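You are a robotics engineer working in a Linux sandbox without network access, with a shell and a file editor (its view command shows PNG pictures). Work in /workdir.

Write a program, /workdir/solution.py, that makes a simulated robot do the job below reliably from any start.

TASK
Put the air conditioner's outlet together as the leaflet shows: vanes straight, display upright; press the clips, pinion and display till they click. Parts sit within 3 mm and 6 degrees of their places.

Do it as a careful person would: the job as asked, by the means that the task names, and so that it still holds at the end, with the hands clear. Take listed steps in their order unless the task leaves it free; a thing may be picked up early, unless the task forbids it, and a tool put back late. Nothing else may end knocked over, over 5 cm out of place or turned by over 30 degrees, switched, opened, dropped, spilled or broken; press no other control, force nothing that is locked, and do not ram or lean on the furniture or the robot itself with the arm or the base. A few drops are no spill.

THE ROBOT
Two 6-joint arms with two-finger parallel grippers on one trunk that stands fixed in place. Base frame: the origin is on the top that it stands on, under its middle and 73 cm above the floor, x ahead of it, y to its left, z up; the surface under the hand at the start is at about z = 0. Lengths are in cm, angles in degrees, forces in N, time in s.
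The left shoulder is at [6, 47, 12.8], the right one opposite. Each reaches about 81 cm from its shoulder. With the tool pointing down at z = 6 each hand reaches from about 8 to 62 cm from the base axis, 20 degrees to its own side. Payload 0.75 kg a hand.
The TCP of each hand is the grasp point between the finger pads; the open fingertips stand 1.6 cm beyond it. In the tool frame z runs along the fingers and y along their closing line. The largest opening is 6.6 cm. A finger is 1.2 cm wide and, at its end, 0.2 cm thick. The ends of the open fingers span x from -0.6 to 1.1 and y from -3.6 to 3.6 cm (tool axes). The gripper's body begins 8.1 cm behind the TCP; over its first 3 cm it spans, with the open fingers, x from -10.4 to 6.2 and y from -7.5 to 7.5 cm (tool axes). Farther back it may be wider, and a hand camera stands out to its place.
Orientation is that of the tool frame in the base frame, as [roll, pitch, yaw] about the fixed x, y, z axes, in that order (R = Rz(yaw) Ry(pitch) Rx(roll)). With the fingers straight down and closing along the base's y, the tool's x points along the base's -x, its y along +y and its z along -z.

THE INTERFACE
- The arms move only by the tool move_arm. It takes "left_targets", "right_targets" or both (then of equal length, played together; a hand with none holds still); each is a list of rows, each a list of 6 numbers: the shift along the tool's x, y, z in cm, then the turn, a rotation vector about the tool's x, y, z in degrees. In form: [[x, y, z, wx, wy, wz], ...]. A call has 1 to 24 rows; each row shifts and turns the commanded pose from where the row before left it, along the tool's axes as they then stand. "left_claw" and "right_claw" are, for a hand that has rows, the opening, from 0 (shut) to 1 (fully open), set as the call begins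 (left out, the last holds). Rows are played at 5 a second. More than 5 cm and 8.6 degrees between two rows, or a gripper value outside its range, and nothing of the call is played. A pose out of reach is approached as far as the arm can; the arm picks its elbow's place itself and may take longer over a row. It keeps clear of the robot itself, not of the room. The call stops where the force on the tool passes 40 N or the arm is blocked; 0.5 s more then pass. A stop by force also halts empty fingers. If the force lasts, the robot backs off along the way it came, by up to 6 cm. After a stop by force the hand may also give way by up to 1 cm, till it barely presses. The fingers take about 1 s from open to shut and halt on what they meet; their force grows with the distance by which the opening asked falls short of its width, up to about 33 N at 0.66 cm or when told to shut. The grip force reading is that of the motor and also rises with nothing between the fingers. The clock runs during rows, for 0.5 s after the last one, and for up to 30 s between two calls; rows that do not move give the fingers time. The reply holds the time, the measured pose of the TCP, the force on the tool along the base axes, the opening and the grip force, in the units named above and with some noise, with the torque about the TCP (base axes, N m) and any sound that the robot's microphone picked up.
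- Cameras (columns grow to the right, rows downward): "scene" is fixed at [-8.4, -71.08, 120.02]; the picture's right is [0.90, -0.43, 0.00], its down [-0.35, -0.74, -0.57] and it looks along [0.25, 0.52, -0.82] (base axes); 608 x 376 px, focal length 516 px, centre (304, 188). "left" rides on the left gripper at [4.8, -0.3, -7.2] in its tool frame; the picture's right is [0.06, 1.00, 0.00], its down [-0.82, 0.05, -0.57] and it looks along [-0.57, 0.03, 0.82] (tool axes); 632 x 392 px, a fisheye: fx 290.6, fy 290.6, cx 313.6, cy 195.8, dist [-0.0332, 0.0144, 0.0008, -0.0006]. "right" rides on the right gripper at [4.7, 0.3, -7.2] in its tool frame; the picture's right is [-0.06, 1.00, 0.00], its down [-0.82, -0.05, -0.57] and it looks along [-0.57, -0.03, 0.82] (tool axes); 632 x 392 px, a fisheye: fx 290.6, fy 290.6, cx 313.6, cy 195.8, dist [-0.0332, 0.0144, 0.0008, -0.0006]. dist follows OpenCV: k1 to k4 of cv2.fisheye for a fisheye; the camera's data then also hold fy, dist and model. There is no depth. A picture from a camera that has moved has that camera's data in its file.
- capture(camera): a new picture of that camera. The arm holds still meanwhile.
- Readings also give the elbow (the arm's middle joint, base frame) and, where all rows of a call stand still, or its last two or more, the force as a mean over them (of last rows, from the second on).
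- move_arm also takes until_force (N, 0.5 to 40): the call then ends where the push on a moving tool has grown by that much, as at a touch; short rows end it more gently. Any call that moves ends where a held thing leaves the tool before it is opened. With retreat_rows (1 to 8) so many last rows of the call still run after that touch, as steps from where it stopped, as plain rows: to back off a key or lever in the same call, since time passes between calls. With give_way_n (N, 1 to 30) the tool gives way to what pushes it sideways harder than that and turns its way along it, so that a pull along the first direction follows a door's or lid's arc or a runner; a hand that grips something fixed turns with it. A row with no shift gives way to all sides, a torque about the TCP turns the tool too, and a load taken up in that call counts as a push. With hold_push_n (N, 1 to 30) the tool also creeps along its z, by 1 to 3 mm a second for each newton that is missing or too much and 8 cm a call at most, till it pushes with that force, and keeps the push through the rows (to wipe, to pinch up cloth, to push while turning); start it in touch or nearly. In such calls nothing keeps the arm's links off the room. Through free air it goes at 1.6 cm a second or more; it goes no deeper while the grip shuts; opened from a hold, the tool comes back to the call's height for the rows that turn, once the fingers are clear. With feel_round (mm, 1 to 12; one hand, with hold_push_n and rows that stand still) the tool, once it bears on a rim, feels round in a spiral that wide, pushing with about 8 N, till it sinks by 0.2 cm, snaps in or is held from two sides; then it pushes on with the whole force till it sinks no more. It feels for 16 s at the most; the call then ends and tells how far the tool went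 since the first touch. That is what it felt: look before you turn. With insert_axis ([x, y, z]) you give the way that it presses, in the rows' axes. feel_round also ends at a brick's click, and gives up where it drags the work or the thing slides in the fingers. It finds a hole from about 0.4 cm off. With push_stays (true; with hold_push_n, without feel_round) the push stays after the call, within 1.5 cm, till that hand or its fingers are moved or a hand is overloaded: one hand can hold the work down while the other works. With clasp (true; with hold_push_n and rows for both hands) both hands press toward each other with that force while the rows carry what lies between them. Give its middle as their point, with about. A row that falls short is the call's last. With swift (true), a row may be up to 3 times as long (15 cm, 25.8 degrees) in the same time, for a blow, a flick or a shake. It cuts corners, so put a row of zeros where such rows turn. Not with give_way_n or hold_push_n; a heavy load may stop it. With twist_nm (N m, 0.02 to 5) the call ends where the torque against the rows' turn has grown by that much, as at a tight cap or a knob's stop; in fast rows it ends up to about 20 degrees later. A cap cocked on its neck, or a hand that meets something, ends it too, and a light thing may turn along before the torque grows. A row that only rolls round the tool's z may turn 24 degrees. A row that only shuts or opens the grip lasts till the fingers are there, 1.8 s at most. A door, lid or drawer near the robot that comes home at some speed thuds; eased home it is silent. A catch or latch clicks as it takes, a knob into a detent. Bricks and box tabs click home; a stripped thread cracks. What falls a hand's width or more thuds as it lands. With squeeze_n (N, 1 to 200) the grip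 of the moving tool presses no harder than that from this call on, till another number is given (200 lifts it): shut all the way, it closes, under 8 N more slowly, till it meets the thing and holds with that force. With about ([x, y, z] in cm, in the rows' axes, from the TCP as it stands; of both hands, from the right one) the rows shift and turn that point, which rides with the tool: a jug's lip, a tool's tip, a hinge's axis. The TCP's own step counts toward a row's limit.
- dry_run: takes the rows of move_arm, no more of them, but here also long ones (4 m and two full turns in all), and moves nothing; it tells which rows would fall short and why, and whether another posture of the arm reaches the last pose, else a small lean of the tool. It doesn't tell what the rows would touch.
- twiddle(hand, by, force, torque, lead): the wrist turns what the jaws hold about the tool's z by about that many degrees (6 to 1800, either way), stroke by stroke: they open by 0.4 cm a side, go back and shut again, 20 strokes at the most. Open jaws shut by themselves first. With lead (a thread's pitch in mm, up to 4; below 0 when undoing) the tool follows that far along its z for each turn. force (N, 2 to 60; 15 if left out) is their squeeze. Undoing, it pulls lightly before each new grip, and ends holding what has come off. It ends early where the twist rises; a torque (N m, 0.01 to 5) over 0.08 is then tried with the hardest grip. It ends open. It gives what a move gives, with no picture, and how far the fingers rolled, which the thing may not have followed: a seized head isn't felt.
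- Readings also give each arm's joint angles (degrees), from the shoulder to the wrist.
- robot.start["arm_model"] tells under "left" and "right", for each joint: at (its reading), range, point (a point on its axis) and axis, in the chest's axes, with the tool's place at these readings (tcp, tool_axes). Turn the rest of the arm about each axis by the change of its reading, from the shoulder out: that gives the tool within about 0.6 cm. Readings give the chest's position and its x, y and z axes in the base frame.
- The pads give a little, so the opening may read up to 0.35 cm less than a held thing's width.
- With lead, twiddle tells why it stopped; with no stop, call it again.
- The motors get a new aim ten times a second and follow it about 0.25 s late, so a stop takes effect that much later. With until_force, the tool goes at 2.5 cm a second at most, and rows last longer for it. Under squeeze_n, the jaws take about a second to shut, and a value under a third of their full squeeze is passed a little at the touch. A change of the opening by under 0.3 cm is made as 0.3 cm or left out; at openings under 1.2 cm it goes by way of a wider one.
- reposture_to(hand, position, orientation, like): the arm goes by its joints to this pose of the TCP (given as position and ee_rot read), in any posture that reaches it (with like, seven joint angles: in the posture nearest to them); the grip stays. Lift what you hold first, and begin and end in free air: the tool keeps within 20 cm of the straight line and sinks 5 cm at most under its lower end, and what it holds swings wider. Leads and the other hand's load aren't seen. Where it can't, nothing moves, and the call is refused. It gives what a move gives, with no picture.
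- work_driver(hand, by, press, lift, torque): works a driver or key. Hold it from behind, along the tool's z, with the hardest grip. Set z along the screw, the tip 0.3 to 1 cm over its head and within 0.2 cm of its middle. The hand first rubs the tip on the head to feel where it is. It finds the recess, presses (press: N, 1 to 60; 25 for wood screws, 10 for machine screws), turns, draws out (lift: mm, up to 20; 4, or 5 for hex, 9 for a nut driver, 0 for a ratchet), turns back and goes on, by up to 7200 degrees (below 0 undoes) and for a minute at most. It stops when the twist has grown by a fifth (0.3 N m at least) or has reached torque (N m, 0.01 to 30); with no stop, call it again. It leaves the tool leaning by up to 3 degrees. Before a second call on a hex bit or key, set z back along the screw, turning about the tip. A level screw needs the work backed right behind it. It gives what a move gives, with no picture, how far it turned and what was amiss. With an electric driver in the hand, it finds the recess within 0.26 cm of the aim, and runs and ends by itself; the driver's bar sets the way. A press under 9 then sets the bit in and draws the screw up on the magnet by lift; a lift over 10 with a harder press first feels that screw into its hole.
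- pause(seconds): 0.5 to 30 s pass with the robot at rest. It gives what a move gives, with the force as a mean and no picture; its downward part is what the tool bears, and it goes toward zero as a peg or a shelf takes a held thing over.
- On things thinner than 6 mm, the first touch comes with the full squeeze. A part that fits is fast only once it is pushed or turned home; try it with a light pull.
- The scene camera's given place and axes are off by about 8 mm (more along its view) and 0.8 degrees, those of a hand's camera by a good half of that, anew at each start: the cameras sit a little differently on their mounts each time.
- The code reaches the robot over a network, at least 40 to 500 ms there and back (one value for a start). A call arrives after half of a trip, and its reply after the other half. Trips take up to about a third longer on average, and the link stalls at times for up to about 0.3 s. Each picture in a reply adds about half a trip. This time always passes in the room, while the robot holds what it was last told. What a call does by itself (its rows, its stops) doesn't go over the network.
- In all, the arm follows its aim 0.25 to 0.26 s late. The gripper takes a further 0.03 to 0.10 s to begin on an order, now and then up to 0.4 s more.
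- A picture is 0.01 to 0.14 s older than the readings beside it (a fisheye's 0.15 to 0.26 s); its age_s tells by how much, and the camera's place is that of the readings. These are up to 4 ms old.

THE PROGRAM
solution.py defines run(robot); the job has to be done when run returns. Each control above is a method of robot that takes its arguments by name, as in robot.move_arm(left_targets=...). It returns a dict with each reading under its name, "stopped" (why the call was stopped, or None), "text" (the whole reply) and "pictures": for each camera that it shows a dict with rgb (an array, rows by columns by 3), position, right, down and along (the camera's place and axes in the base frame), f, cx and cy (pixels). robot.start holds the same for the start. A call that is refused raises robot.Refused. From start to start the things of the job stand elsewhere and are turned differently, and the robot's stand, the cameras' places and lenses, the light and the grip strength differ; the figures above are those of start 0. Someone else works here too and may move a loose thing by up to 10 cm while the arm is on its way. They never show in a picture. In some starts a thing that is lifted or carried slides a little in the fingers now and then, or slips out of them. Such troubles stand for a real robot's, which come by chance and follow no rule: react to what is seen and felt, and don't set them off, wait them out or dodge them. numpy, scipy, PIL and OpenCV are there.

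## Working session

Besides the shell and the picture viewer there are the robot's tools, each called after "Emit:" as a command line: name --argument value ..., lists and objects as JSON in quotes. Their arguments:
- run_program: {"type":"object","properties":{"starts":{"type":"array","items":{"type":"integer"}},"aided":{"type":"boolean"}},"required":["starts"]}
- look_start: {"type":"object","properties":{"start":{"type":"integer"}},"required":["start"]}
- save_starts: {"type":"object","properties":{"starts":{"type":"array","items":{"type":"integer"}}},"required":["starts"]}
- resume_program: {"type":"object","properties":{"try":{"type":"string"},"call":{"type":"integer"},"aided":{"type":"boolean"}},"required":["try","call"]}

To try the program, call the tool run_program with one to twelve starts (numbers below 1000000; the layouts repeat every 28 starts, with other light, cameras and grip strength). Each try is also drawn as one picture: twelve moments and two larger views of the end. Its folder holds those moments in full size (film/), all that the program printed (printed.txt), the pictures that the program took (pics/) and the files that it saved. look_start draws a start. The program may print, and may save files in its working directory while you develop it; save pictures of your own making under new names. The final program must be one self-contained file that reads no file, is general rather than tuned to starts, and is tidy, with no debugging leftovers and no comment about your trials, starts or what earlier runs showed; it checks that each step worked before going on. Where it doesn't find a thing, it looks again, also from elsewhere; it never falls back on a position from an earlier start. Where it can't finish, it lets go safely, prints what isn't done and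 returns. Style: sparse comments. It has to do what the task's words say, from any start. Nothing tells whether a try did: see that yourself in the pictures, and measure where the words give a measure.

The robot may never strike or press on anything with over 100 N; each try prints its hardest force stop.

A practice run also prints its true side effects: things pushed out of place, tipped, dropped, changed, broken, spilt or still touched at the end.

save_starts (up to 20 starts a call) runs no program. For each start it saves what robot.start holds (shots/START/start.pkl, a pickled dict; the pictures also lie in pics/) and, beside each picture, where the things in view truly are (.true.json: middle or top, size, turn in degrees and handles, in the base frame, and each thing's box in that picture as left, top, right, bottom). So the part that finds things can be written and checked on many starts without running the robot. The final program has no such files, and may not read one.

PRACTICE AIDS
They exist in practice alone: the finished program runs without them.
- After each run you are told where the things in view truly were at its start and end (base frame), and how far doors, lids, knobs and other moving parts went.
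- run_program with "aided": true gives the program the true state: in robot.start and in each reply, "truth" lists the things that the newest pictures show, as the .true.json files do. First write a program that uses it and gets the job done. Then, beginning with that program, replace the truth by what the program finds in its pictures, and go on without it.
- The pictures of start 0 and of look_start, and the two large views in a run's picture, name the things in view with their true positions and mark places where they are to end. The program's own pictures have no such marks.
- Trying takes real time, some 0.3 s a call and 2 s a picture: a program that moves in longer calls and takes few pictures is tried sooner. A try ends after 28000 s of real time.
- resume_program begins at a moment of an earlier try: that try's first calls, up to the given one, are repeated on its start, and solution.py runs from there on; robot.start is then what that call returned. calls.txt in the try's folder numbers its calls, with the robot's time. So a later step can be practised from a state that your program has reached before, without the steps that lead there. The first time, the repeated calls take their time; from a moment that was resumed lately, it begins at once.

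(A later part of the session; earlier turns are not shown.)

```bash
cd /workdir && cat src/c_vision.py src/d_find.py
```

```text
# ---------------------------------------------------------------- pictures and edge fitting

class View:
    """A picture with the pose of its camera."""

    def __init__(self, picture, pose=None):
        self.rgb = np.asarray(picture['rgb'])
        self.image = cv2.GaussianBlur(self.rgb.astype(np.float32), (0, 0), .6)
        self.focal = np.array([picture['f'], picture['fy']])
        self.centre = np.array([picture['cx'], picture['cy']])
        self.dist = np.array(picture['dist'])
        self.pose = camera_pose(picture) if pose is None else pose
        self.size = np.array(self.rgb.shape[1::-1])
        self.covers = []
        self._slopes = None

    @property
    def eye(self):
        return self.pose[:3, 3]

    def bend(self, t):
        k, t = self.dist, t * t
        return 1 + t * (k[0] + t * (k[1] + t * (k[2] + t * k[3])))

    def project(self, points):
        back = inv(self.pose)
        x, y, z = back[:3, :3] @ np.reshape(points, (-1, 3)).T + back[:3, 3:]
        r = np.sqrt(x * x + y * y) + 1e-12
        t = np.arctan2(r, z)
        pixels = self.centre[:, None] + self.focal[:, None] * (t * self.bend(t) / r) * (x, y)
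        return pixels.T.reshape(*np.shape(points)[:-1], 2)

    def rays(self, pixels):
        p = (np.asarray(pixels, float) - self.centre) / self.focal
        r = np.hypot(p[..., 0], p[..., 1]) + 1e-12
        t = r
        for _ in range(5):
            t = r / self.bend(t)
        return np.concatenate([p * (np.sin(t) / r)[..., None], np.cos(t)[..., None]], -1) @ self.pose[:3, :3].T

    def on_plane(self, pixels, z=0.0):
        d = self.rays(pixels)
        return self.eye + d * ((z - self.eye[2]) / np.minimum(d[..., 2], -1e-3))[..., None]

    def inside(self, pixels, margin=3):
        ok = ((pixels > margin) & (pixels < self.size - 1 - margin)).all(-1)
        return ok & (norm(pixels - self.centre, axis=-1) < self.size[0] / 2 - 8 - margin)

    def sample(self, pixels, image=None):
        p = pixels.astype(np.float32)
        flat = p.reshape(-1, 2)
        pad = np.zeros((1000 - len(flat) % 1000, 2), np.float32)
        image = self.image if image is None else image
        out = cv2.remap(image, np.vstack([flat, pad]).reshape(-1, 1000, 2), None, cv2.INTER_LINEAR,
                        borderMode=cv2.BORDER_REPLICATE)
        return out.reshape(-1, *image.shape[2:])[:len(flat)].reshape(p.shape[:-1] + image.shape[2:])

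    def slopes(self, pixels):
        """Colour gradients, relative to the brightness round about."""
        if self._slopes is None:
            soft = cv2.GaussianBlur(self.image, (0, 0), 1.0)
            level = cv2.GaussianBlur(self.image.mean(2), (0, 0), 2.0)[..., None] + 25
            self._slopes = [cv2.Sobel(soft, cv2.CV_32F, dx, 1 - dx) / level / 2 for dx in (1, 0)]
        return [self.sample(pixels, s) for s in self._slopes]


def camera_pose(picture):
    T = move(picture['position'])
    T[:3, :3] = Rotation.from_matrix(np.array([picture['right'], picture['down'], picture['along']]).T).as_matrix()
    return T


class Outline:
    """The edges of some bodies that a view should show, with the contrast expected across each."""

    def __init__(self, view, bodies, others=(), limit=2500):
        parts = []
        for k, body in enumerate(bodies):
            s = body.shape
            look = apply(inv(body.pose), view.eye) - s.points
            f1, f2 = (look * s.n1).sum(1) > 0, (look * s.n2).sum(1) > 0
            i = np.flatnonzero(np.where(s.soft, f1 != f2, f1 | f2) & s.outer)
            parts.append((apply(body.pose, s.points[i]), s.tangents[i] @ body.pose[:3, :3].T, np.full(len(i), k), i))
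        points, tangents, owner, index = (np.concatenate(column) for column in zip(*parts))
        pixels = view.project(points)
        along = view.project(points + .01 * tangents) - pixels
        reach = norm(points - view.eye, axis=1)
        keep = np.flatnonzero(view.inside(pixels) & (norm(along, axis=1) * reach > .003 * view.focal[0]))
        keep = keep[::1 + len(keep) // limit]
        points, pixels, reach = points[keep], pixels[keep], reach[keep]
        normals = unit(along[keep])[:, ::-1] * (1, -1)
        scene = [*bodies, *others]
        n = len(keep)
        rays = view.rays(np.vstack([pixels, pixels + 1.2 * normals, pixels - 1.2 * normals]))
        depth, which, colour = cast(view.eye, rays, scene)
        depth, colour = depth.reshape(3, n), colour.reshape(3, n, 3)
        contrast = colour[1] - colour[2]
        step = np.clip(depth[2] - depth[1], -.8, .8)
        plain = norm(contrast, axis=1) < 8
        contrast[plain] = (colour[1] * np.where(abs(step) > .45, .1 * step, 0)[:, None])[plain]
        level = (colour[1] + colour[2]).mean(1) / 2 + 25
        good = (depth[0] > reach - .06) & (norm(contrast, axis=1) > 3) & (depth[1:].min(0) > reach - 1.2)
        covers = [c for c in view.covers if not any(c is b for b in bodies)]
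        if covers:
            wide = view.rays(np.vstack([pixels + 4 * normals, pixels - 4 * normals]))
            far, hit, _ = cast(view.eye, wide, covers)
            good &= ~((hit >= 0) & (far < np.tile(reach, 2) + .3)).reshape(2, n).any(0)
        self.view = view
        self.points, self.normals, self.pixels = points[good], normals[good], pixels[good]
        self.contrast, self.strength = unit(contrast[good]), (norm(contrast, axis=1) / level)[good]
        self.owner, self.index = owner[keep][good], index[keep][good]
        self.weight = np.clip(self.strength / .5, .3, 1)

    def __len__(self):
        return len(self.points)

    def agreement(self, motions, most=200):
        """How well the picture's gradients follow the outline under each of many motions."""
        i = slice(None, None, 1 + len(self) // most)
        moved = self.points[i] @ motions[:, :3, :3].transpose(0, 2, 1) + motions[:, None, :3, 3]
        gx, gy = self.view.slopes(self.view.project(moved))
        gx, gy = dot(gx, self.contrast[i]), dot(gy, self.contrast[i])
        nx, ny = self.normals[i].T
        across = np.maximum(gx * nx + gy * ny - .7 * abs(gx * ny - gy * nx), 0)
        return across / (across + .05 + .3 * np.minimum(self.strength[i], 1)) @ self.weight[i] / self.weight[i].sum()

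    def candidates(self, span):
        """Up to three likely places of each edge along its normal: offsets (px) and qualities."""
        s = np.arange(-span - 1.5, span + 1.51, .5)
        profile = self.view.sample(self.pixels[:, None] + s[:, None] * self.normals[:, None])
        line, light = dot(profile, self.contrast[:, None]), dot(profile, np.ones(3) / 3)
        rise = line[:, 4:] - line[:, :-4]
        level = (light[:, 4:] + light[:, :-4]) / 2 + 25
        a, b, c = rise[:, :-2], rise[:, 1:-1], rise[:, 2:]
        relative = np.maximum(b - 2.5, 0) / level[:, 1:-1]
        quality = relative / (relative + .03 + .2 * np.minimum(self.strength, 1)[:, None]) * ((b >= a) & (b > c))
        offset = s[3:-3] + np.clip(.25 * (a - c) / np.minimum(a - 2 * b + c, -1e-6), -.25, .25)
        best = np.argsort(-quality, axis=1)[:, :3]
        return np.take_along_axis(offset, best, 1), np.take_along_axis(quality, best, 1)

    def match(self, found, shift, sigma):
        """Residuals to the most likely candidates, and their weights."""
        offset, quality = found
        miss = offset - shift[:, None]
        likely = quality / (1 + (miss / sigma) ** 2) ** 2
        rows, best = np.arange(len(miss)), likely.argmax(1)
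        return miss[rows, best], likely[rows, best] * self.weight

    def sensitivity(self, about):
        """Pixels along each normal per cm and per degree of a motion round `about`."""
        g = np.stack([((self.view.project(self.points + .001 * e) - self.pixels) * self.normals).sum(1) / .001
                      for e in (X, Y, Z)], 1)
        return np.hstack([g, np.radians(np.cross(self.points - about, g))])

    def support(self):
        """The share of the outline that the picture bears out."""
        if len(self) < 8:
            return 0.0
        offset, quality = self.candidates(2)
        return float((np.minimum(quality / .55, 1) * (abs(offset) < 1.2)).max(1) @ self.weight / self.weight.sum())


def spread(pose, shift, tilt):
    """Covariance of a motion, from deviations (cm, degrees) along the axes of `pose`."""
    A = np.zeros((6, 6))
    A[:3, :3] = pose[:3, :3] * shift
    A[3:, 3:] = pose[:3, :3] * tilt
    return A @ A.T


def fit(view, bodies, about, cov, others=(), tries=0, spans=(7, 4, 2.5)):
    """The common motion of `bodies`, round `about` with prior `cov`, that lays their edges on the picture's.

    Returns the motion, the share of the outline borne out, and the covariance that is left.
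    """
    def outline(v):
        D = nudge(v, about)
        return Outline(view, [Body(b.shape, D @ b.pose) for b in bodies], others)

    def refine(v):
        info = prior
        for span in spans:
            lines = outline(v)
            if len(lines) < 12:
                return 0.0, v, prior
            found, J, step = lines.candidates(span), lines.sensitivity(about + v[:3]), np.zeros(6)
            trust = min(.5, 150 / len(lines))
            for sigma in np.linspace(span * .6, span * .3, 4):
                miss, w = lines.match(found, J @ step, sigma)
                info = (J.T * w * trust) @ J + prior
                step += np.linalg.solve(info, J.T @ (w * trust * miss) - prior @ (v + step))
            v = gap(np.eye(4), nudge(step, about + v[:3]) @ nudge(v, about), about)
        return outline(v).support(), v, info

    prior = np.linalg.inv(cov)
    starts = [np.zeros(6)]
    lines = outline(starts[0]) if tries else ()
    if len(lines) >= 12:
        rng = np.random.default_rng(len(lines))
        root, pool = np.linalg.cholesky(cov), np.zeros((1, 6))
        for scale in (1.0, .35, .15):
            pool = np.vstack([pool, np.repeat(pool, 480 // len(pool), 0) + scale * rng.normal(size=(480, 6)) @ root.T])
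            score = lines.agreement(nudges(pool, about)) - .002 * ((pool @ prior) * pool).sum(1)
            pool = pool[np.argsort(-score)[:12]]
        starts += list(pool[:3 * tries:3])
    support, v, info = max(map(refine, starts), key=lambda r: r[0] - .002 * r[1] @ prior @ r[1])
    return nudge(v, about), support, np.linalg.inv(info)


# ---------------------------------------------------------------- finding things by colour

def tones(rgb):
    """Redness, blueness and brightness, on a log scale."""
    c = np.log(np.asarray(rgb, np.float32) + 6)
    return np.stack([c[..., 0] - c[..., 1], c[..., 2] - c[..., 1], c[..., 1]], -1)


def likeness(seen, expected):
    hue = np.sqrt(dot(expected[..., :2], expected))
    off = seen - expected
    along = dot(off[..., :2], expected) / (hue + .05)
    loose = .055 + .08 * hue + .1 * np.clip(4 - expected[..., 2], 0, 1)
    d = (off[..., 0] ** 2 + off[..., 1] ** 2 - .75 * along ** 2) / loose ** 2 + (off[..., 2] / .3) ** 2
    return 1 / (1 + (d / 6) ** 2)


GRID = np.stack(np.meshgrid(np.arange(-6, 66, .5), np.arange(-57, 54, .5), [0]), -1)[:, :, 0]


def rectangle(field, half, yaws):
    """The pose of the rectangle that best covers the positive part of a field over the table."""
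    n = int(norm(half) + 4)
    spots = np.stack(np.meshgrid(*[np.arange(-n, n + .1, .5)] * 2, [0]), -1)[:, :, 0]
    best = []
    for yaw in yaws:
        outside = (abs(spots @ turn(Z, yaw)[:3, :2]) - half).max(-1)
        kernel = np.where(outside < 0, 1, -1.0 * (outside < 2.5))
        score = cv2.filter2D(field.astype(np.float32), -1, kernel, borderType=cv2.BORDER_CONSTANT)
        best.append((score.max(), move(GRID.reshape(-1, 3)[score.argmax()]) @ turn(Z, yaw)))
    return max(best, key=lambda b: b[0])[1]


def overhead(finders, colour, height):
    """Over the table: 1 where the pictures show this colour, -1 where they show bare table."""
    total, count = 0, .01
    for finder in finders:
        pixels = finder.view.project(GRID + height * Z)
        seen = finder.view.sample(pixels, finder.maps)
        weight = finder.view.sample(pixels, finder.weight) * finder.view.inside(pixels)
        total = total + weight * (likeness(seen[..., :3], tones(colour)) * (1 - seen[..., 3]) - seen[..., 3])
        count = count + weight
    return total / count


class Finder:
    """Looks in one view for things that stand out from the table and the housing."""

    def __init__(self, view, tint, housing, known):
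        self.view, self.known, self.rng = view, [housing, *known], np.random.default_rng(0)
        self.pixels = np.stack(np.meshgrid(*[np.arange(0., n, 2) for n in view.size]), -1)
        rays = view.rays(self.pixels.reshape(-1, 2))
        depth, which, colour = cast(view.eye, rays, self.known + view.covers)
        spot = (view.eye + rays * depth[:, None]).reshape(*self.pixels.shape[:2], 3)
        which, shade = which.reshape(spot.shape[:2]), tones(colour)[:, 2].reshape(spot.shape[:2])
        seen = tones(view.image) - tint
        coarse = seen[::2, ::2]
        near = view.inside(self.pixels, 4) & (norm(spot - view.eye, axis=-1) < 55) & \
            (spot[..., :2] > GRID[0, 0, :2] - 2).all(-1) & (spot[..., :2] < GRID[-1, -1, :2] + 2).all(-1)
        table = near & (which < 0) & (coarse[..., 0] - coarse[..., 1] > .2)
        floor = near & (which == 0) & (abs(shade - tones(FLOOR)[2]) < .001)
        levels = np.r_[coarse[table, 2] - tones(TABLE)[2], coarse[floor, 2] - tones(FLOOR)[2], 0]
        seen[..., 2] -= np.median(levels)

        def full(mask):
            return cv2.resize(mask.astype(np.float32), tuple(view.size), interpolation=cv2.INTER_NEAREST)

        def shrunk(mask, n):
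            return cv2.erode(mask.astype(np.uint8), np.ones((n, n), np.uint8)) > 0

        red, blue, bright = np.moveaxis(seen - (0, 0, tones(TABLE)[2]), -1, 0)
        d = (np.minimum(red - blue - .3 + .25 * np.clip(bright, 0, .5), 0) / .06) ** 2 + (np.minimum(red + blue + .03, 0) / .04) ** 2 \
            + (np.maximum(bright - .35, 0) / .15) ** 2 + (np.minimum(bright + .6, 0) / .2) ** 2
        usual = 1 / (1 + (d / 4) ** 2)
        if floor.sum() > 50:
            level = np.where(floor, coarse[..., 2], np.median(coarse[floor, 2]))
            level = full(cv2.medianBlur(np.clip(level * 40, 0, 255).astype(np.uint8), 25)) / 40
            d = ((seen[..., 2] - level) / .1) ** 2 + (norm(seen[..., :2] - tones(FLOOR)[:2], axis=-1) / .08) ** 2
            usual = np.where(full(floor) > 0, 1 / (1 + (d / 4) ** 2), usual)
        self.open = shrunk(near & (which < 0), 3) | shrunk(floor, 3)
        self.ground = np.where(floor, spot[..., 2], 0)
        self.maps = np.dstack([seen, usual]).astype(np.float32)
        self.weight = full(self.open)

    def score(self, shape, poses, most=120):
        """For each pose, the share of the shape's outline that is filled with its colours, less that which is not."""
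        points, normals, colours, areas = (a[:most] for a in shape.skin)
        turns = poses[:, :3, :3].transpose(0, 2, 1)
        points, normals = points @ turns + poses[:, None, :3, 3], normals @ turns
        look = self.view.eye - points
        shown = np.maximum(dot(look, normals), 0) * areas / dot(look, look) ** 1.5
        pixels = self.view.project(points)
        seen = self.view.sample(pixels, self.maps)
        like = likeness(seen[..., :3], tones(shaded(colours, normals[..., 2])))
        gain = ((like * (2 - seen[..., 3]) - 1) * shown * self.view.sample(pixels, self.weight)).sum(1)
        return gain / shown.sum(1) ** .5 / shown.sum(1).mean() ** .5

    def patches(self, shape, around, reach):
        """Groups of pixels that have the shape's colours and are unlike their surroundings."""
        coarse = self.maps[::2, ::2]
        _, _, colours, areas = shape.skin
        kinds = [c for c in np.unique(colours, axis=0) if areas[(colours == c).all(1)].sum() > .1 * areas.sum()]
        like = np.max([likeness(coarse[..., :3], tones(shaded(c, np.array(up)))) for c in kinds for up in (0, 1)], 0)
        mask = (like * (1 - coarse[..., 3]) > .5) & self.open
        if around is not None:
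            mask &= norm(self.view.on_plane(self.pixels, around[2]) - around, axis=-1) < reach
        count, labels = cv2.connectedComponents(cv2.dilate(mask.astype(np.uint8), np.ones((2, 2), np.uint8)))
        sizes = np.bincount(labels[mask], minlength=count)
        return [np.argwhere(mask & (labels == k)) for k in np.argsort(-sizes)[:10] if sizes[k] >= 6]

    def guesses(self, shape, stances, patch, n, prop):
        rng, (poses, odds) = self.rng, stances
        v = np.c_[np.zeros((n, 5)), rng.uniform(-180, 180, n)]
        poses = nudges(v, 0 * X) @ poses[rng.choice(len(poses), n, p=odds)]
        if prop:
            lean = np.c_[np.zeros((n, 3)), rng.normal(0, prop, (n, 2)), np.zeros(n)] * (rng.random((n, 1)) < .5)
            poses = nudges(lean, 0 * X) @ poses
        row, column = patch[rng.integers(len(patch), size=n)].T
        poses[:, 2, 3] = self.ground[row, column] - (poses[:, 2, :3] @ shape.corners.T).min(1)
        points = (poses[:, :3, :3] @ shape.skin[0][rng.integers(len(shape.skin[0]), size=n), :, None])[..., 0]
        poses[:, :2, 3] = (self.view.on_plane(self.pixels[row, column], points[:, 2] + poses[:, 2, 3]) - points)[:, :2]
        return poses

    def climb(self, shape, poses, prop):
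        size = np.array([.3, .3, .03 * prop, .3 * prop, .3 * prop, 25 / (1 + shape.radius)]) * (1 + shape.radius / 8)
        for scale in (1.5, 1, .7, .45, .3):
            poses = np.repeat(poses, 100 // len(poses), 0)
            v = self.rng.normal(size=(len(poses), 6)) * size * scale
            v[::10] = 0
            poses = nudges(v, poses[:, :3, :3] @ shape.centre + poses[:, :3, 3]) @ poses
            poses[:, 2, 3] -= np.minimum((poses[:, 2, :3] @ shape.corners.T).min(1) + poses[:, 2, 3], 0)
            scores = self.score(shape, poses)
            poses = poses[np.argsort(-scores)[:5]]
        return poses[0]

    def tally(self, body):
        """How well a body's colours match the picture's, and how much of it is in sight."""
        corners = self.view.project(apply(body.pose, body.shape.corners))
        (u0, v0), (u1, v1) = corners.min(0), corners.max(0)
        pixels = np.stack(np.meshgrid(np.linspace(u0, u1, 45), np.linspace(v0, v1, 45)), -1).reshape(-1, 2)
        rays = self.view.rays(pixels)
        _, which, colour = cast(self.view.eye, rays, [body])
        pixels, rays, colour = pixels[which == 0], rays[which == 0], colour[which == 0]
        shown = self.view.inside(pixels) & (cast(self.view.eye, rays, [body, *self.known, *self.view.covers])[1] == 0)
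        if shown.sum() < 10:
            return 0.0, 0.0
        return likeness(self.view.sample(pixels[shown], self.maps)[:, :3], tones(colour[shown])).mean(), shown.mean()

    def search(self, shape, stances, prop=0, around=None, reach=0, most=3):
        """Sightings of a shape, the best first."""
        starts = []
        for patch in self.patches(shape, around, reach):
            poses = self.guesses(shape, stances, patch, int(np.clip(4 * len(patch), 150, 800) * (1 + bool(prop))), prop)
            scores = self.score(shape, poses, 70)
            starts.append((scores.max(), poses[np.argsort(-scores)[:10]]))
        found = []
        for _, poses in sorted(starts, key=lambda s: -s[0])[:most]:
            pose = self.climb(shape, poses, prop)
            if self.score(shape, pose[None], 400)[0] > .03:
                found.append(self.check(shape, pose, prop))
                if found[-1].merit > .25:
                    found[-1] = max(found[-1], self.check(shape, turn(Z, 180, found[-1].middle) @ found[-1].pose, prop))
        return sorted(found, reverse=True)

    def check(self, shape, pose, prop=0, shift=.25, seated=False):
        """Fits a shape near a pose, and says how well the picture bears it out."""
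        cov = spread(np.eye(4), [shift, shift, .1 + .05 * prop], [1 + .2 * prop, 1 + .2 * prop, 2 + 15 / shape.radius])
        D, support, _ = fit(self.view, [Body(shape, pose)], apply(pose, shape.centre), cov, self.known, tries=1, spans=(4, 2.5))
        body = Body(shape, D @ pose)
        match, shown = self.tally(body)
        sunk = 0 if seated else min(lowest([body]), clearance([body], self.known[:1]))
        return Sighting(body, support * match * min(1, shown / .6) * np.clip(1.6 + 2 * sunk, .5, 1), shown)


class Sighting:
    def __init__(self, body, merit, shown):
        self.pose, self.middle, self.merit, self.shown = body.pose, body.middle, merit, shown

    def __lt__(self, other):
        return self.merit < other.merit
```

```bash
cd /workdir && cat src/e_arm.py src/f_bench.py
```

```text
# ---------------------------------------------------------------- one arm

STILL = [0.0] * 6


class Trouble(Exception):
    pass


class Arm:
    """An arm with soft joints. `pose` is where the tool truly is, as far as the pictures have told."""

    OPEN = 6.6

    def __init__(self, robot, side):
        self.robot, self.side = robot, side
        model = robot.start['arm_model'][side]
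        points = np.array(model['point'])
        self.sign = np.sign(model['axis'][0][2])
        self.shoulder = points[1] + robot.start['chest position']
        self.upper, self.fore = norm(points[3] - points[1]), norm(points[5] - points[3])
        self.hand = norm(model['tcp'] - points[5])
        self.crook = angle(points[3] - points[1], Z) * np.sign(
            np.cross(Z, points[3] - points[1]) @ model['axis'][1]) - model['at'][1]
        self.limits = np.delete(np.array(model['range'], float), 2, 0)
        self.fixes, self.offsets, self.learnt = [], np.zeros(6), None
        self.held, self.grip, self.tints = None, None, []
        self.drags, self.clicks = [6.0], 0
        self.read(robot.start)
        self.aim = self.q + self.slack(self.q).mean(0)
        self.mount = self.told_mount = inv(self.chain(self.q)[0]) @ camera_pose(robot.start['pictures'][side])

    # kinematics

    def chain(self, q):
        """The tool's pose for joint angles q, and a point and an axis for each joint."""
        s, c = self.sign, np.radians(self.crook)
        links = [(Z * s, (0, 0, 0)), (Y, (self.upper * np.sin(c), 0, self.upper * np.cos(c))), (Y, (0, 0, 0)),
                 (Z * s, (0, 0, self.fore)), (Y, (0, 0, 0)), (Z * s, (0, 0, self.hand))]
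        turns = Rotation.from_rotvec([axis * a for (axis, _), a in zip(links, q)], degrees=True).as_matrix()
        R, p, joints = np.eye(3), self.shoulder, []
        for (axis, link), step in zip(links, turns):
            joints.append((p, R @ axis))
            R = R @ step
            p = p + R @ link
        T = move(p)
        T[:3, :3] = R
        return T, np.array(joints)

    def solve(self, T):
        """Joint angles for a pose, or for each of a stack of poses."""
        x, y, z = (T[..., :3, 3] - self.hand * T[..., :3, 2] - self.shoulder).T
        r, bearing = np.hypot(x, y), heading((x, y))
        far = np.clip(np.hypot(r, z), 8, self.upper + self.fore - .01)
        lean = np.arctan2(r, z) - np.arccos(np.minimum((self.upper ** 2 + far ** 2 - self.fore ** 2) / (2 * self.upper * far), 1))
        fore = np.degrees(np.arctan2(r - self.upper * np.sin(lean), z - self.upper * np.cos(lean)))
        M = (Rotation.from_euler('ZY', np.transpose([bearing, fore]), degrees=True).inv().as_matrix() @ T[..., :3, :3]).T
        lift = np.degrees(lean) - self.crook
        return np.transpose([self.sign * bearing, lift, fore - lift, self.sign * heading(M[2]),
                             np.degrees(np.arccos(np.clip(M[2, 2], -1, 1))), self.sign * heading((-M[0, 2], M[1, 2]))])

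    def jacobian(self, q, about):
        joints = self.chain(q)[1]
        return np.vstack([np.radians(np.cross(joints[:, 1], about - joints[:, 0])).T, joints[:, 1].T])

    # what the readings miss: joint offsets, sag, a base offset and a smooth remainder

    DEVIATION = np.array([2, 1.2, 1.2, 2.5, 2, 2.5] + [.6] * 4 + [1.2, 1.2, .1] + [.05] * 3 + [.3] * 3)
    REMAINDER = np.diag([.08] * 3 + [.2] * 3) ** 2

    def features(self, q):
        T, joints = self.chain(q + self.offsets)
        J = self.jacobian(q + self.offsets, T[:3, 3])
        lever = np.cross(T[:3, 3] - 11 * T[:3, 2] - joints[1:5, 0], -Z)
        sag = (lever * joints[1:5, 1]).sum(1) / (50, 30, 9, 9)
        return T, np.hstack([J, J[:, 1:5] * sag, np.eye(6)[:, :3], np.kron(np.eye(2), T[:3, :3])]) * self.DEVIATION

    def likeness(self, q):
        return np.exp(-((np.array([fix[0] for fix in self.fixes]) - q) ** 2).sum(1) / (2 * 25 ** 2))

    def learn(self, pose, cov):
        """Takes in that the tool is now at `pose`."""
        noise = cov + np.diag([.012] * 3 + [.04] * 3) ** 2
        apart = [fix for fix in self.fixes if abs(fix[0] - self.q).max() > 2.5]
        self.fixes = apart[:6] + apart[6:][-34:] + [(self.q, pose, noise)]
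        self.digest()

    def digest(self):
        for _ in range(2 if len(self.fixes) < 8 else 1):
            if self.learnt:
                self.offsets = self.learnt[3][:6]
            poses, A = zip(*(self.features(fix[0]) for fix in self.fixes))
            A = np.vstack(A)
            y = np.concatenate([gap(T, fix[1]) for T, fix in zip(poses, self.fixes)])
            y += A[:, :6] @ (self.offsets / self.DEVIATION[:6])
            K = A @ A.T + np.kron([self.likeness(fix[0]) for fix in self.fixes], self.REMAINDER)
            K = np.linalg.inv(K + block_diag(*[fix[2] for fix in self.fixes]))
            self.learnt = A, K, K @ y, A.T @ K @ y * self.DEVIATION
        self.pose = self.predict(self.q)

    def predict(self, q, doubt=False):
        T, a = self.features(q)
        cov = a @ a.T + self.REMAINDER
        if self.learnt:
            A, K, weights, _ = self.learnt
            k = a @ A.T + np.kron(self.likeness(q), self.REMAINDER)
            T = nudge(k @ weights - a[:, :6] @ (self.offsets / self.DEVIATION[:6]), T[:3, 3]) @ T
            cov = cov - k @ K @ k.T
        return cov if doubt else T

    def joints_for(self, T):
        q = self.solve(T) - self.offsets
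        for _ in range(2):
            q = self.solve(T @ inv(self.predict(q)) @ self.chain(q)[0])
        return q

    def in_range(self, q, margin=0):
        lo = np.maximum(self.limits[:, 0] + 5, (-180, -180, 30, -110, 18, -180))
        hi = np.minimum(self.limits[:, 1] - 5, (180, 180, 165, 110, 180, 180))
        return ((q > lo + margin) & (q < hi - margin)).all(-1)

    def strain(self, poses):
        """How awkward it is to come down to each of these poses."""
        q, above = (self.solve(move(rise * Z) @ poses) - self.offsets for rise in (0, 5))
        cost = (q[:, 5] / 110) ** 2 + (q[:, 3] / 60) ** 2 + np.maximum(60 - q[:, 2], 0) / 8
        return np.where(self.in_range(q, 4) & self.in_range(above, 4), cost, np.inf)

    def bearing(self, point):
        return heading(point[:2] - self.shoulder[:2])

    # moving

    def read(self, reply):
        self.reply = reply
        self.clicks += 'click' in reply.get('text', '')
        T = move(reply[self.side + '_position'])
        T[:3, :3] = Rotation.from_euler('xyz', reply[self.side + '_ee_rot'], degrees=True).as_matrix()
        q = np.delete(np.array(reply[self.side + '_joint angles'], float), 2)
        F = self.chain(q)[0]
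        scale = np.repeat([.01, .06], 3)
        J = self.jacobian(q, F[:3, 3]) / scale[:, None]
        self.q = q + np.linalg.solve(J.T @ J + np.eye(6) / .06 ** 2, J.T @ (gap(F, T) / scale))
        self.pose = self.predict(self.q)
        self.width = reply[self.side + '_gripper_width']
        self.force = np.array(reply.get(self.side + '_mean force', reply[self.side + '_ft_force']), float)
        self.moment = np.array(reply[self.side + '_moment'], float)

    def slack(self, q):
        """How far each joint's aim lies from it while its angle shrinks, and while it grows."""
        reach = self.upper * np.sin(np.radians(q[1] + self.crook)) + self.fore * np.sin(np.radians(q[1] + q[2]))
        return np.array([[-.08, -.038 * reach, -.66, -.08, -.1, -.05], [.08, -.007 * reach, 0, .08, .1, .05]])

    def rows(self, poses, pace=1.0):
        rows = []
        for A, B in zip(poses, poses[1:]):
            D = inv(A) @ B
            n = int(max(norm(D[:3, 3]) / 4.9, norm(rotvec(D)) / 8.5) / pace) + 1
            for i in range(n):
                shift = turn(rotvec(D), -i / n)[:3, :3] @ D[:3, 3] / n
                rows.append([float(v) for v in (*shift, *rotvec(D) / n)])
        return rows

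    def send(self, rows, aim, free=True, **options):
        """Plays rows that end at the joint aims `aim`. Returns why they stopped, if they did."""
        for i in range(0, len(rows), 24):
            self.read(self.robot.move_arm(**{self.side + '_targets': rows[i:i + 24]}, **options))
            if self.reply['stopped']:
                self.aim = self.q
                return self.reply['stopped']
        self.aim = self.q + np.clip(aim - self.q, *self.slack(self.q) + [[-.3], [.3]]) if free else aim

    def play(self, path, pace=1.0, **options):
        """Follows a list of joint angles, taking up each joint's slack."""
        aims, last = [self.aim], self.q
        lag = np.clip(self.aim - self.q, *self.slack(self.q))
        for q in path:
            lag = np.clip(lag + 8 * (q - last), *self.slack(q))
            aims.append(q + lag)
            last = q
        return self.send(self.rows([self.chain(q)[0] for q in aims], pace) + [STILL], aims[-1], **options)

    def line(self, T, step=1.0, start=None):
        """Joint angles along the straight way to T."""
        start = self.pose if start is None else start
        v = gap(start, T)
        n = int(max(norm(v[:3]) / step, norm(v[3:]) / (3 * step))) + 1
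        return [self.joints_for(nudge(v * (i + 1) / n, start[:3, 3]) @ start) for i in range(n)]

    def shift(self, v, about, free=False):
        """Moves the aim, wherever it is, by the six numbers v."""
        aim = self.aim + self.joints_for(nudge(np.array(v, float), about) @ self.pose) - self.joints_for(self.pose)
        return self.send(self.rows([self.chain(q)[0] for q in (self.aim, aim)]) + [STILL] * 2, aim, free)

    @property
    def burden(self):
        """The upward force on the tool that would account for the shoulder's torque."""
        origin, axis = self.chain(self.q)[1][1]
        lever = np.cross(axis, self.pose[:3, 3] - origin)
        return (lever @ self.force + 100 * axis @ self.moment) / lever[2]

    @property
    def push(self):
        return self.burden - np.percentile(self.drags[-20:], 70)

    def steer(self, T, point=PAD, step=.2, gain=.7, push=None):
        """Goes up or down to T in short steps, which the joints follow closely, each correcting the course.

        With `push` it ends where it is held back by that force. Returns the height that is left.
        """
        def miss():
            return gap(self.pose, T, apply(self.pose, point))

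        way = np.sign(miss()[2])
        for _ in range(int(abs(miss()[2]) / step) + 10):
            v = miss()
            if way * v[2] < .04 or self.push > (push or 15):
                break
            if self.shift(np.r_[gain * v[:2], way * min(step, way * v[2] + .05), gain * v[3:]], apply(self.pose, point), not push):
                break
            if not push and miss()[2] - v[2] > .1:
                self.drags.append(self.burden)
        return -miss()[2]

    def relax(self):
        """Takes back the push on what the tool stands on."""
        for _ in range(4):
            if self.push > 0:
                self.shift([0, 0, (self.push + 1) / 27, 0, 0, 0], self.pose[:3, 3])

    def rise(self, height):
        self.relax()
        return self.play(self.line(move(height * Z) @ self.pose, .5))

    def set_fingers(self, opening, squeeze=200):
        rows = [STILL] * int(3 + abs(opening - self.width) / 1.2)
        claw = float(np.clip(opening / self.OPEN, 0, 1))
        self.send(rows, self.aim, False, squeeze_n=squeeze, **{self.side + '_claw': claw})

    def capture(self):
        picture = self.robot.capture(camera=self.side)['pictures'][self.side]
        self.q = self.solve(camera_pose(picture) @ inv(self.told_mount))
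        self.pose = self.predict(self.q)
        return View(picture, self.pose @ self.mount)


# ---------------------------------------------------------------- the bench: moving about and looking

def facing(yaw, lean=0.0):
    """Fingers down, then tipped by `lean` toward the heading `yaw`; the camera rides on the near side."""
    return turn(Z, yaw) @ turn(Y, 180 - lean)


def hand(pose, opening):
    return [Body(fingers_shape(round(opening, 2)), pose), Body(PALM, pose)]


class Bench:
    def __init__(self, robot):
        self.robot = robot
        self.left, self.right = self.arms = Arm(robot, 'left'), Arm(robot, 'right')
        self.housing = None
        self.fixtures = [Body(POLE, np.eye(4))] + [Body(ARM_BASE, move(*arm.shoulder[:2], 0)) for arm in self.arms]
        self.leaflet = Body(LEAFLET, move(42, 0, 0))
        self.parts = [Part(kind) for kind in [VANES] * 8 + [BARS, BARS, FLAPS, CLIPS, CLIPS, MOTORS, PINIONS, DISPLAYS]]
        self.tray, self.mishaps = None, []

    def things(self, but=None):
        held = [arm.held for arm in self.arms]
        parts = [p for p in self.parts if p.pose is not None and p is not but and p not in held]
        return [*filter(None, [self.housing]), *parts, *self.fixtures, self.leaflet]

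    def load(self, arm, pose=None):
        pose = arm.pose if pose is None else pose
        return [Body(arm.held.shape, pose @ arm.grip)] if arm.held else []

    def room(self, arm, pose, opening=None):
        """How far the hand at `pose`, and what it holds, stay from everything else."""
        ours = hand(pose, round(arm.width if opening is None else opening)) + self.load(arm, pose)
        return min(lowest(ours), clearance(ours, self.things(), 3.0))

    def reaches(self, arm, pose):
        q = arm.joints_for(pose)
        return arm.in_range(q) and norm(arm.predict(q)[:3, 3] - pose[:3, 3]) < .2

    def swing(self, arm, A, B):
        """Joint angles for a way round the arm's own base, from pose A to pose B."""
        def polar(T):
            q = arm.joints_for(T)
            wrist = arm.chain(q)[1][4, 0] - arm.shoulder
            return np.r_[q[0], norm(wrist[:2]), wrist[2], q[3:]], q

        (a, qa), (b, qb) = polar(A), polar(B)
        n = int(max(abs(qa - qb).max() / 7, norm(A[:3, 3] - B[:3, 3]) / 3)) + 2
        path = []
        for t in (1 - np.cos(np.linspace(0, np.pi, n + 1)[1:])) / 4 + np.linspace(0, .5, n + 1)[1:]:
            p = a + t * (b - a)
            q = arm.solve(move(arm.shoulder + (p[1], 0, p[2] - arm.hand)) @ facing(0))
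            path.append(np.r_[p[0], q[1:3], p[3:]])
        return path

    def routes(self, arm, goal):
        def raised(T, height):
            low = lowest(hand(T, round(arm.width)) + self.load(arm, T))
            return move(0, 0, max(height - low, 0)) @ T

        def drawn_in(T, reach):
            out = (T[:3, 3] - arm.shoulder) * (1, 1, 0)
            return move(unit(out) * min(reach - norm(out), 0)) @ T

        yield self.swing(arm, arm.pose, goal)
        for reach in (99, 42, 30):
            for height in (5.5, 9.5, 13):
                A, B = raised(arm.pose, height), raised(goal, height)
                stops = [A, drawn_in(A, reach), drawn_in(B, reach), B]
                legs = [self.swing(arm, a, b) for a, b in zip(stops, stops[1:]) if norm(a - b) > .01]
                yield arm.line(A, 2) + sum(legs, []) + arm.line(goal, 1.5, B)

    def route(self, arm, goal):
        """The first way to `goal` that keeps clear of things and of the robot."""
        ends = [(T[:3, 3], self.room(arm, T)) for T in (arm.pose, goal)]

        def clear(q):
            T = arm.predict(q)
            wanted = min([2.5] + [room - .15 + .4 * norm(T[:2, 3] - p[:2]) for p, room in ends])
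            return q[4] > 8 and self.room(arm, T) >= wanted

        return next((path for path in self.routes(arm, goal) if all(map(clear, path)) and self.allowed(arm, path)), None)

    def follow(self, arm, path):
        if path is None:
            raise Trouble('the %s arm has no free way' % arm.side)
        if arm.play(path):
            raise Trouble('the %s arm was stopped on its way' % arm.side)

    def travel(self, arm, goal):
        self.park(self.arms[arm is self.left])
        self.follow(arm, self.route(arm, goal))

    def allowed(self, arm, path):
        poses = [arm.chain(q)[0] for q in [arm.q, *path[:-1][::-(1 + len(path) // 20)][::-1], path[-1]]]
        rows = [[float(v) for v in (*D[:3, 3], *rotvec(D))] for D in (inv(A) @ B for A, B in zip(poses, poses[1:]))]
        return "robot's body" not in self.robot.dry_run(**{arm.side + '_targets': rows})['text']

    def rest(self, arm):
        return move(arm.shoulder + (24, 0, 5)) @ facing(0)

    def park(self, arm):
        if norm(arm.pose[:3, 3] - self.rest(arm)[:3, 3]) > 6:
            self.follow(arm, self.route(arm, self.rest(arm)))

    def overlook(self, arm, point, distance, yaw=None, lean=0):
        """Brings the hand to where its camera has `point` in plain view."""
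        self.park(self.arms[arm is self.left])
        radial, attempts = arm.bearing(point), 0
        yaw = radial if yaw is None else yaw
        for extra, swerve in product((0, 10, 20, 30, 40), (0, 30, -30, 60, -60, 90, -90)):
            T = turn(apply(turn(Z, radial), Y), -extra) @ facing(yaw + swerve, lean)
            T = move(point - apply(T, arm.mount[:3, 3] + distance * unit((-.25, 0, 1)))) @ T
            if attempts < 8 and self.reaches(arm, T) and self.room(arm, T) > 1.5:
                attempts += 1
                path = self.route(arm, T)
                if path:
                    return self.follow(arm, path)
        raise Trouble('the %s camera cannot be brought over (%.0f, %.0f)' % (arm.side, *point[:2]))

    def look(self, arm):
        """A picture from the hand. Where the housing shows in it, the arm learns where it truly is."""
        view = arm.capture()
        view.covers = hand(arm.pose, arm.width)[:1] + self.load(arm)
        view.anchored = False
        if self.housing is None:
            return view
        others = [b for b in self.things() if b is not self.housing]
        if len(Outline(view, [self.housing], others)) > 150:
            cov = arm.predict(arm.q, doubt=True) + np.diag([.06] * 3 + [.2] * 3) ** 2
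            unsure = np.trace(cov[:3, :3]) > .25 ** 2
            D, support, left = fit(view, [self.housing], arm.pose[:3, 3], cov, others, tries=4 * unsure)
            if support > .62:
                arm.learn(inv(D) @ arm.pose, left)
                view.pose, view.anchored = arm.pose @ arm.mount, True
                view.covers = hand(arm.pose, arm.width)[:1] + self.load(arm)
                if len(arm.tints) < 6:
                    arm.tints.append(self.tint(view))
        return view

    def tint(self, view):
        """The camera's colour cast, from how it shows the housing."""
        points = apply(self.housing.pose, HOUSING.skin[0][HOUSING.skin[1][:, 2] > .9])
        pixels = view.project(points)
        _, which, colour = cast(view.eye, unit(points - view.eye), self.things() + view.covers)
        shown = view.inside(pixels) & (which == 0)
        return np.median(tones(view.sample(pixels[shown])) - tones(colour[shown]), 0) * (1, 1, 0)

    # calibration

    def fit_mount(self, arm):
        """Finds the camera's true place on the hand from the outline of the fingers."""
        cov = spread(np.eye(4), .35, .3)
        for opening in (6.6, 4, 2, .6, 6.6):
            arm.set_fingers(opening)
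            view = arm.capture()
            D, support, left = fit(view, hand(arm.pose, arm.width)[:1], view.eye, cov, tries=3)
            if support > .7:
                arm.mount, cov = inv(arm.pose) @ inv(D) @ view.pose, left + spread(np.eye(4), .01, .02)

    def spot_housing(self, view):
        """The likeliest pose of the housing: the patch of its size that is least like the table."""
        points = GRID + Z
        pixels = view.project(points)
        colour = view.sample(pixels)
        hidden = cast(view.eye, unit(points.reshape(-1, 3) - view.eye), view.covers)[1].reshape(GRID.shape[:2]) >= 0
        warmth = (colour[..., 0] - colour[..., 2]) / (colour[..., 0] + colour[..., 2] + 10)
        seen = view.inside(pixels) & ~hidden & (colour.mean(-1) > 45) & (abs(GRID - (25, 0, 0)) < (25, 40, 1)).all(-1)
        cold, warm = np.percentile(warmth[seen], (8, 70))
        return rectangle(np.clip((cold + warm - 2 * warmth) / (warm - cold), -1, 1) * seen, (6.42, 20.2), range(-20, 21, 2))

    def find_housing(self, arm):
        for y, yaw, distance in ((0, 20, 32), (6, 35, 30), (-3, 5, 34), (3, 50, 28)):
            self.overlook(arm, np.array([24, -arm.sign * y, 0]), distance, arm.sign * yaw)
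            view = arm.capture()
            view.covers = hand(arm.pose, arm.width)[:1]
            guess = self.spot_housing(view)
            D, support, left = fit(view, [Body(HOUSING, guess)], guess[:3, 3], spread(np.eye(4), [.8, .8, 1.2], [3, 3, 2]), tries=6)
            if support > .65:
                seen = D @ guess
                if self.housing is None:
                    self.housing = Body(HOUSING, move(*seen[:2, 3], 0) @ turn(Z, heading(seen[:3, 0])))
                arm.learn(self.housing.pose @ inv(seen) @ arm.pose, spread(np.eye(4), .15, .3))
                return
        raise Trouble('the housing was not found')

    def calibrate(self, arm):
        self.fit_mount(arm)
        self.find_housing(arm)
        stations = [(8, 26, 20, 0), (16, 22, 70, 0), (16, 20, -20, 0), (12, 24, 40, 30), (5, 18, 110, 0), (0, 18, 60, 25),
                    (18, 18, 20, -20), (10, 17, 0, 0)]
        for y, distance, yaw, lean in stations:
            with suppress(Trouble):
                self.overlook(arm, apply(self.housing.pose, (0, -arm.sign * y, 0)), distance, arm.sign * yaw, lean)
                self.look(arm)
        if len(arm.fixes) < 4:
            raise Trouble('the %s arm could not be calibrated' % arm.side)

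    def settle_frame(self):
        """Shifts all that is known so that the arms' bases stand where the robot says they do."""
        a, b = (arm.shoulder + arm.learnt[3][10:13] for arm in self.arms)
        told = (self.left.shoulder + self.right.shoulder) / 2
        W = move(*told[:2], 0) @ turn(Z, 90 - heading(a - b)) @ move(*-(a + b)[:2] / 2, 0)
        self.housing.pose = W @ self.housing.pose
        for arm in self.arms:
            arm.fixes = [(q, W @ pose, noise) for q, pose, noise in arm.fixes]
            arm.digest()
```

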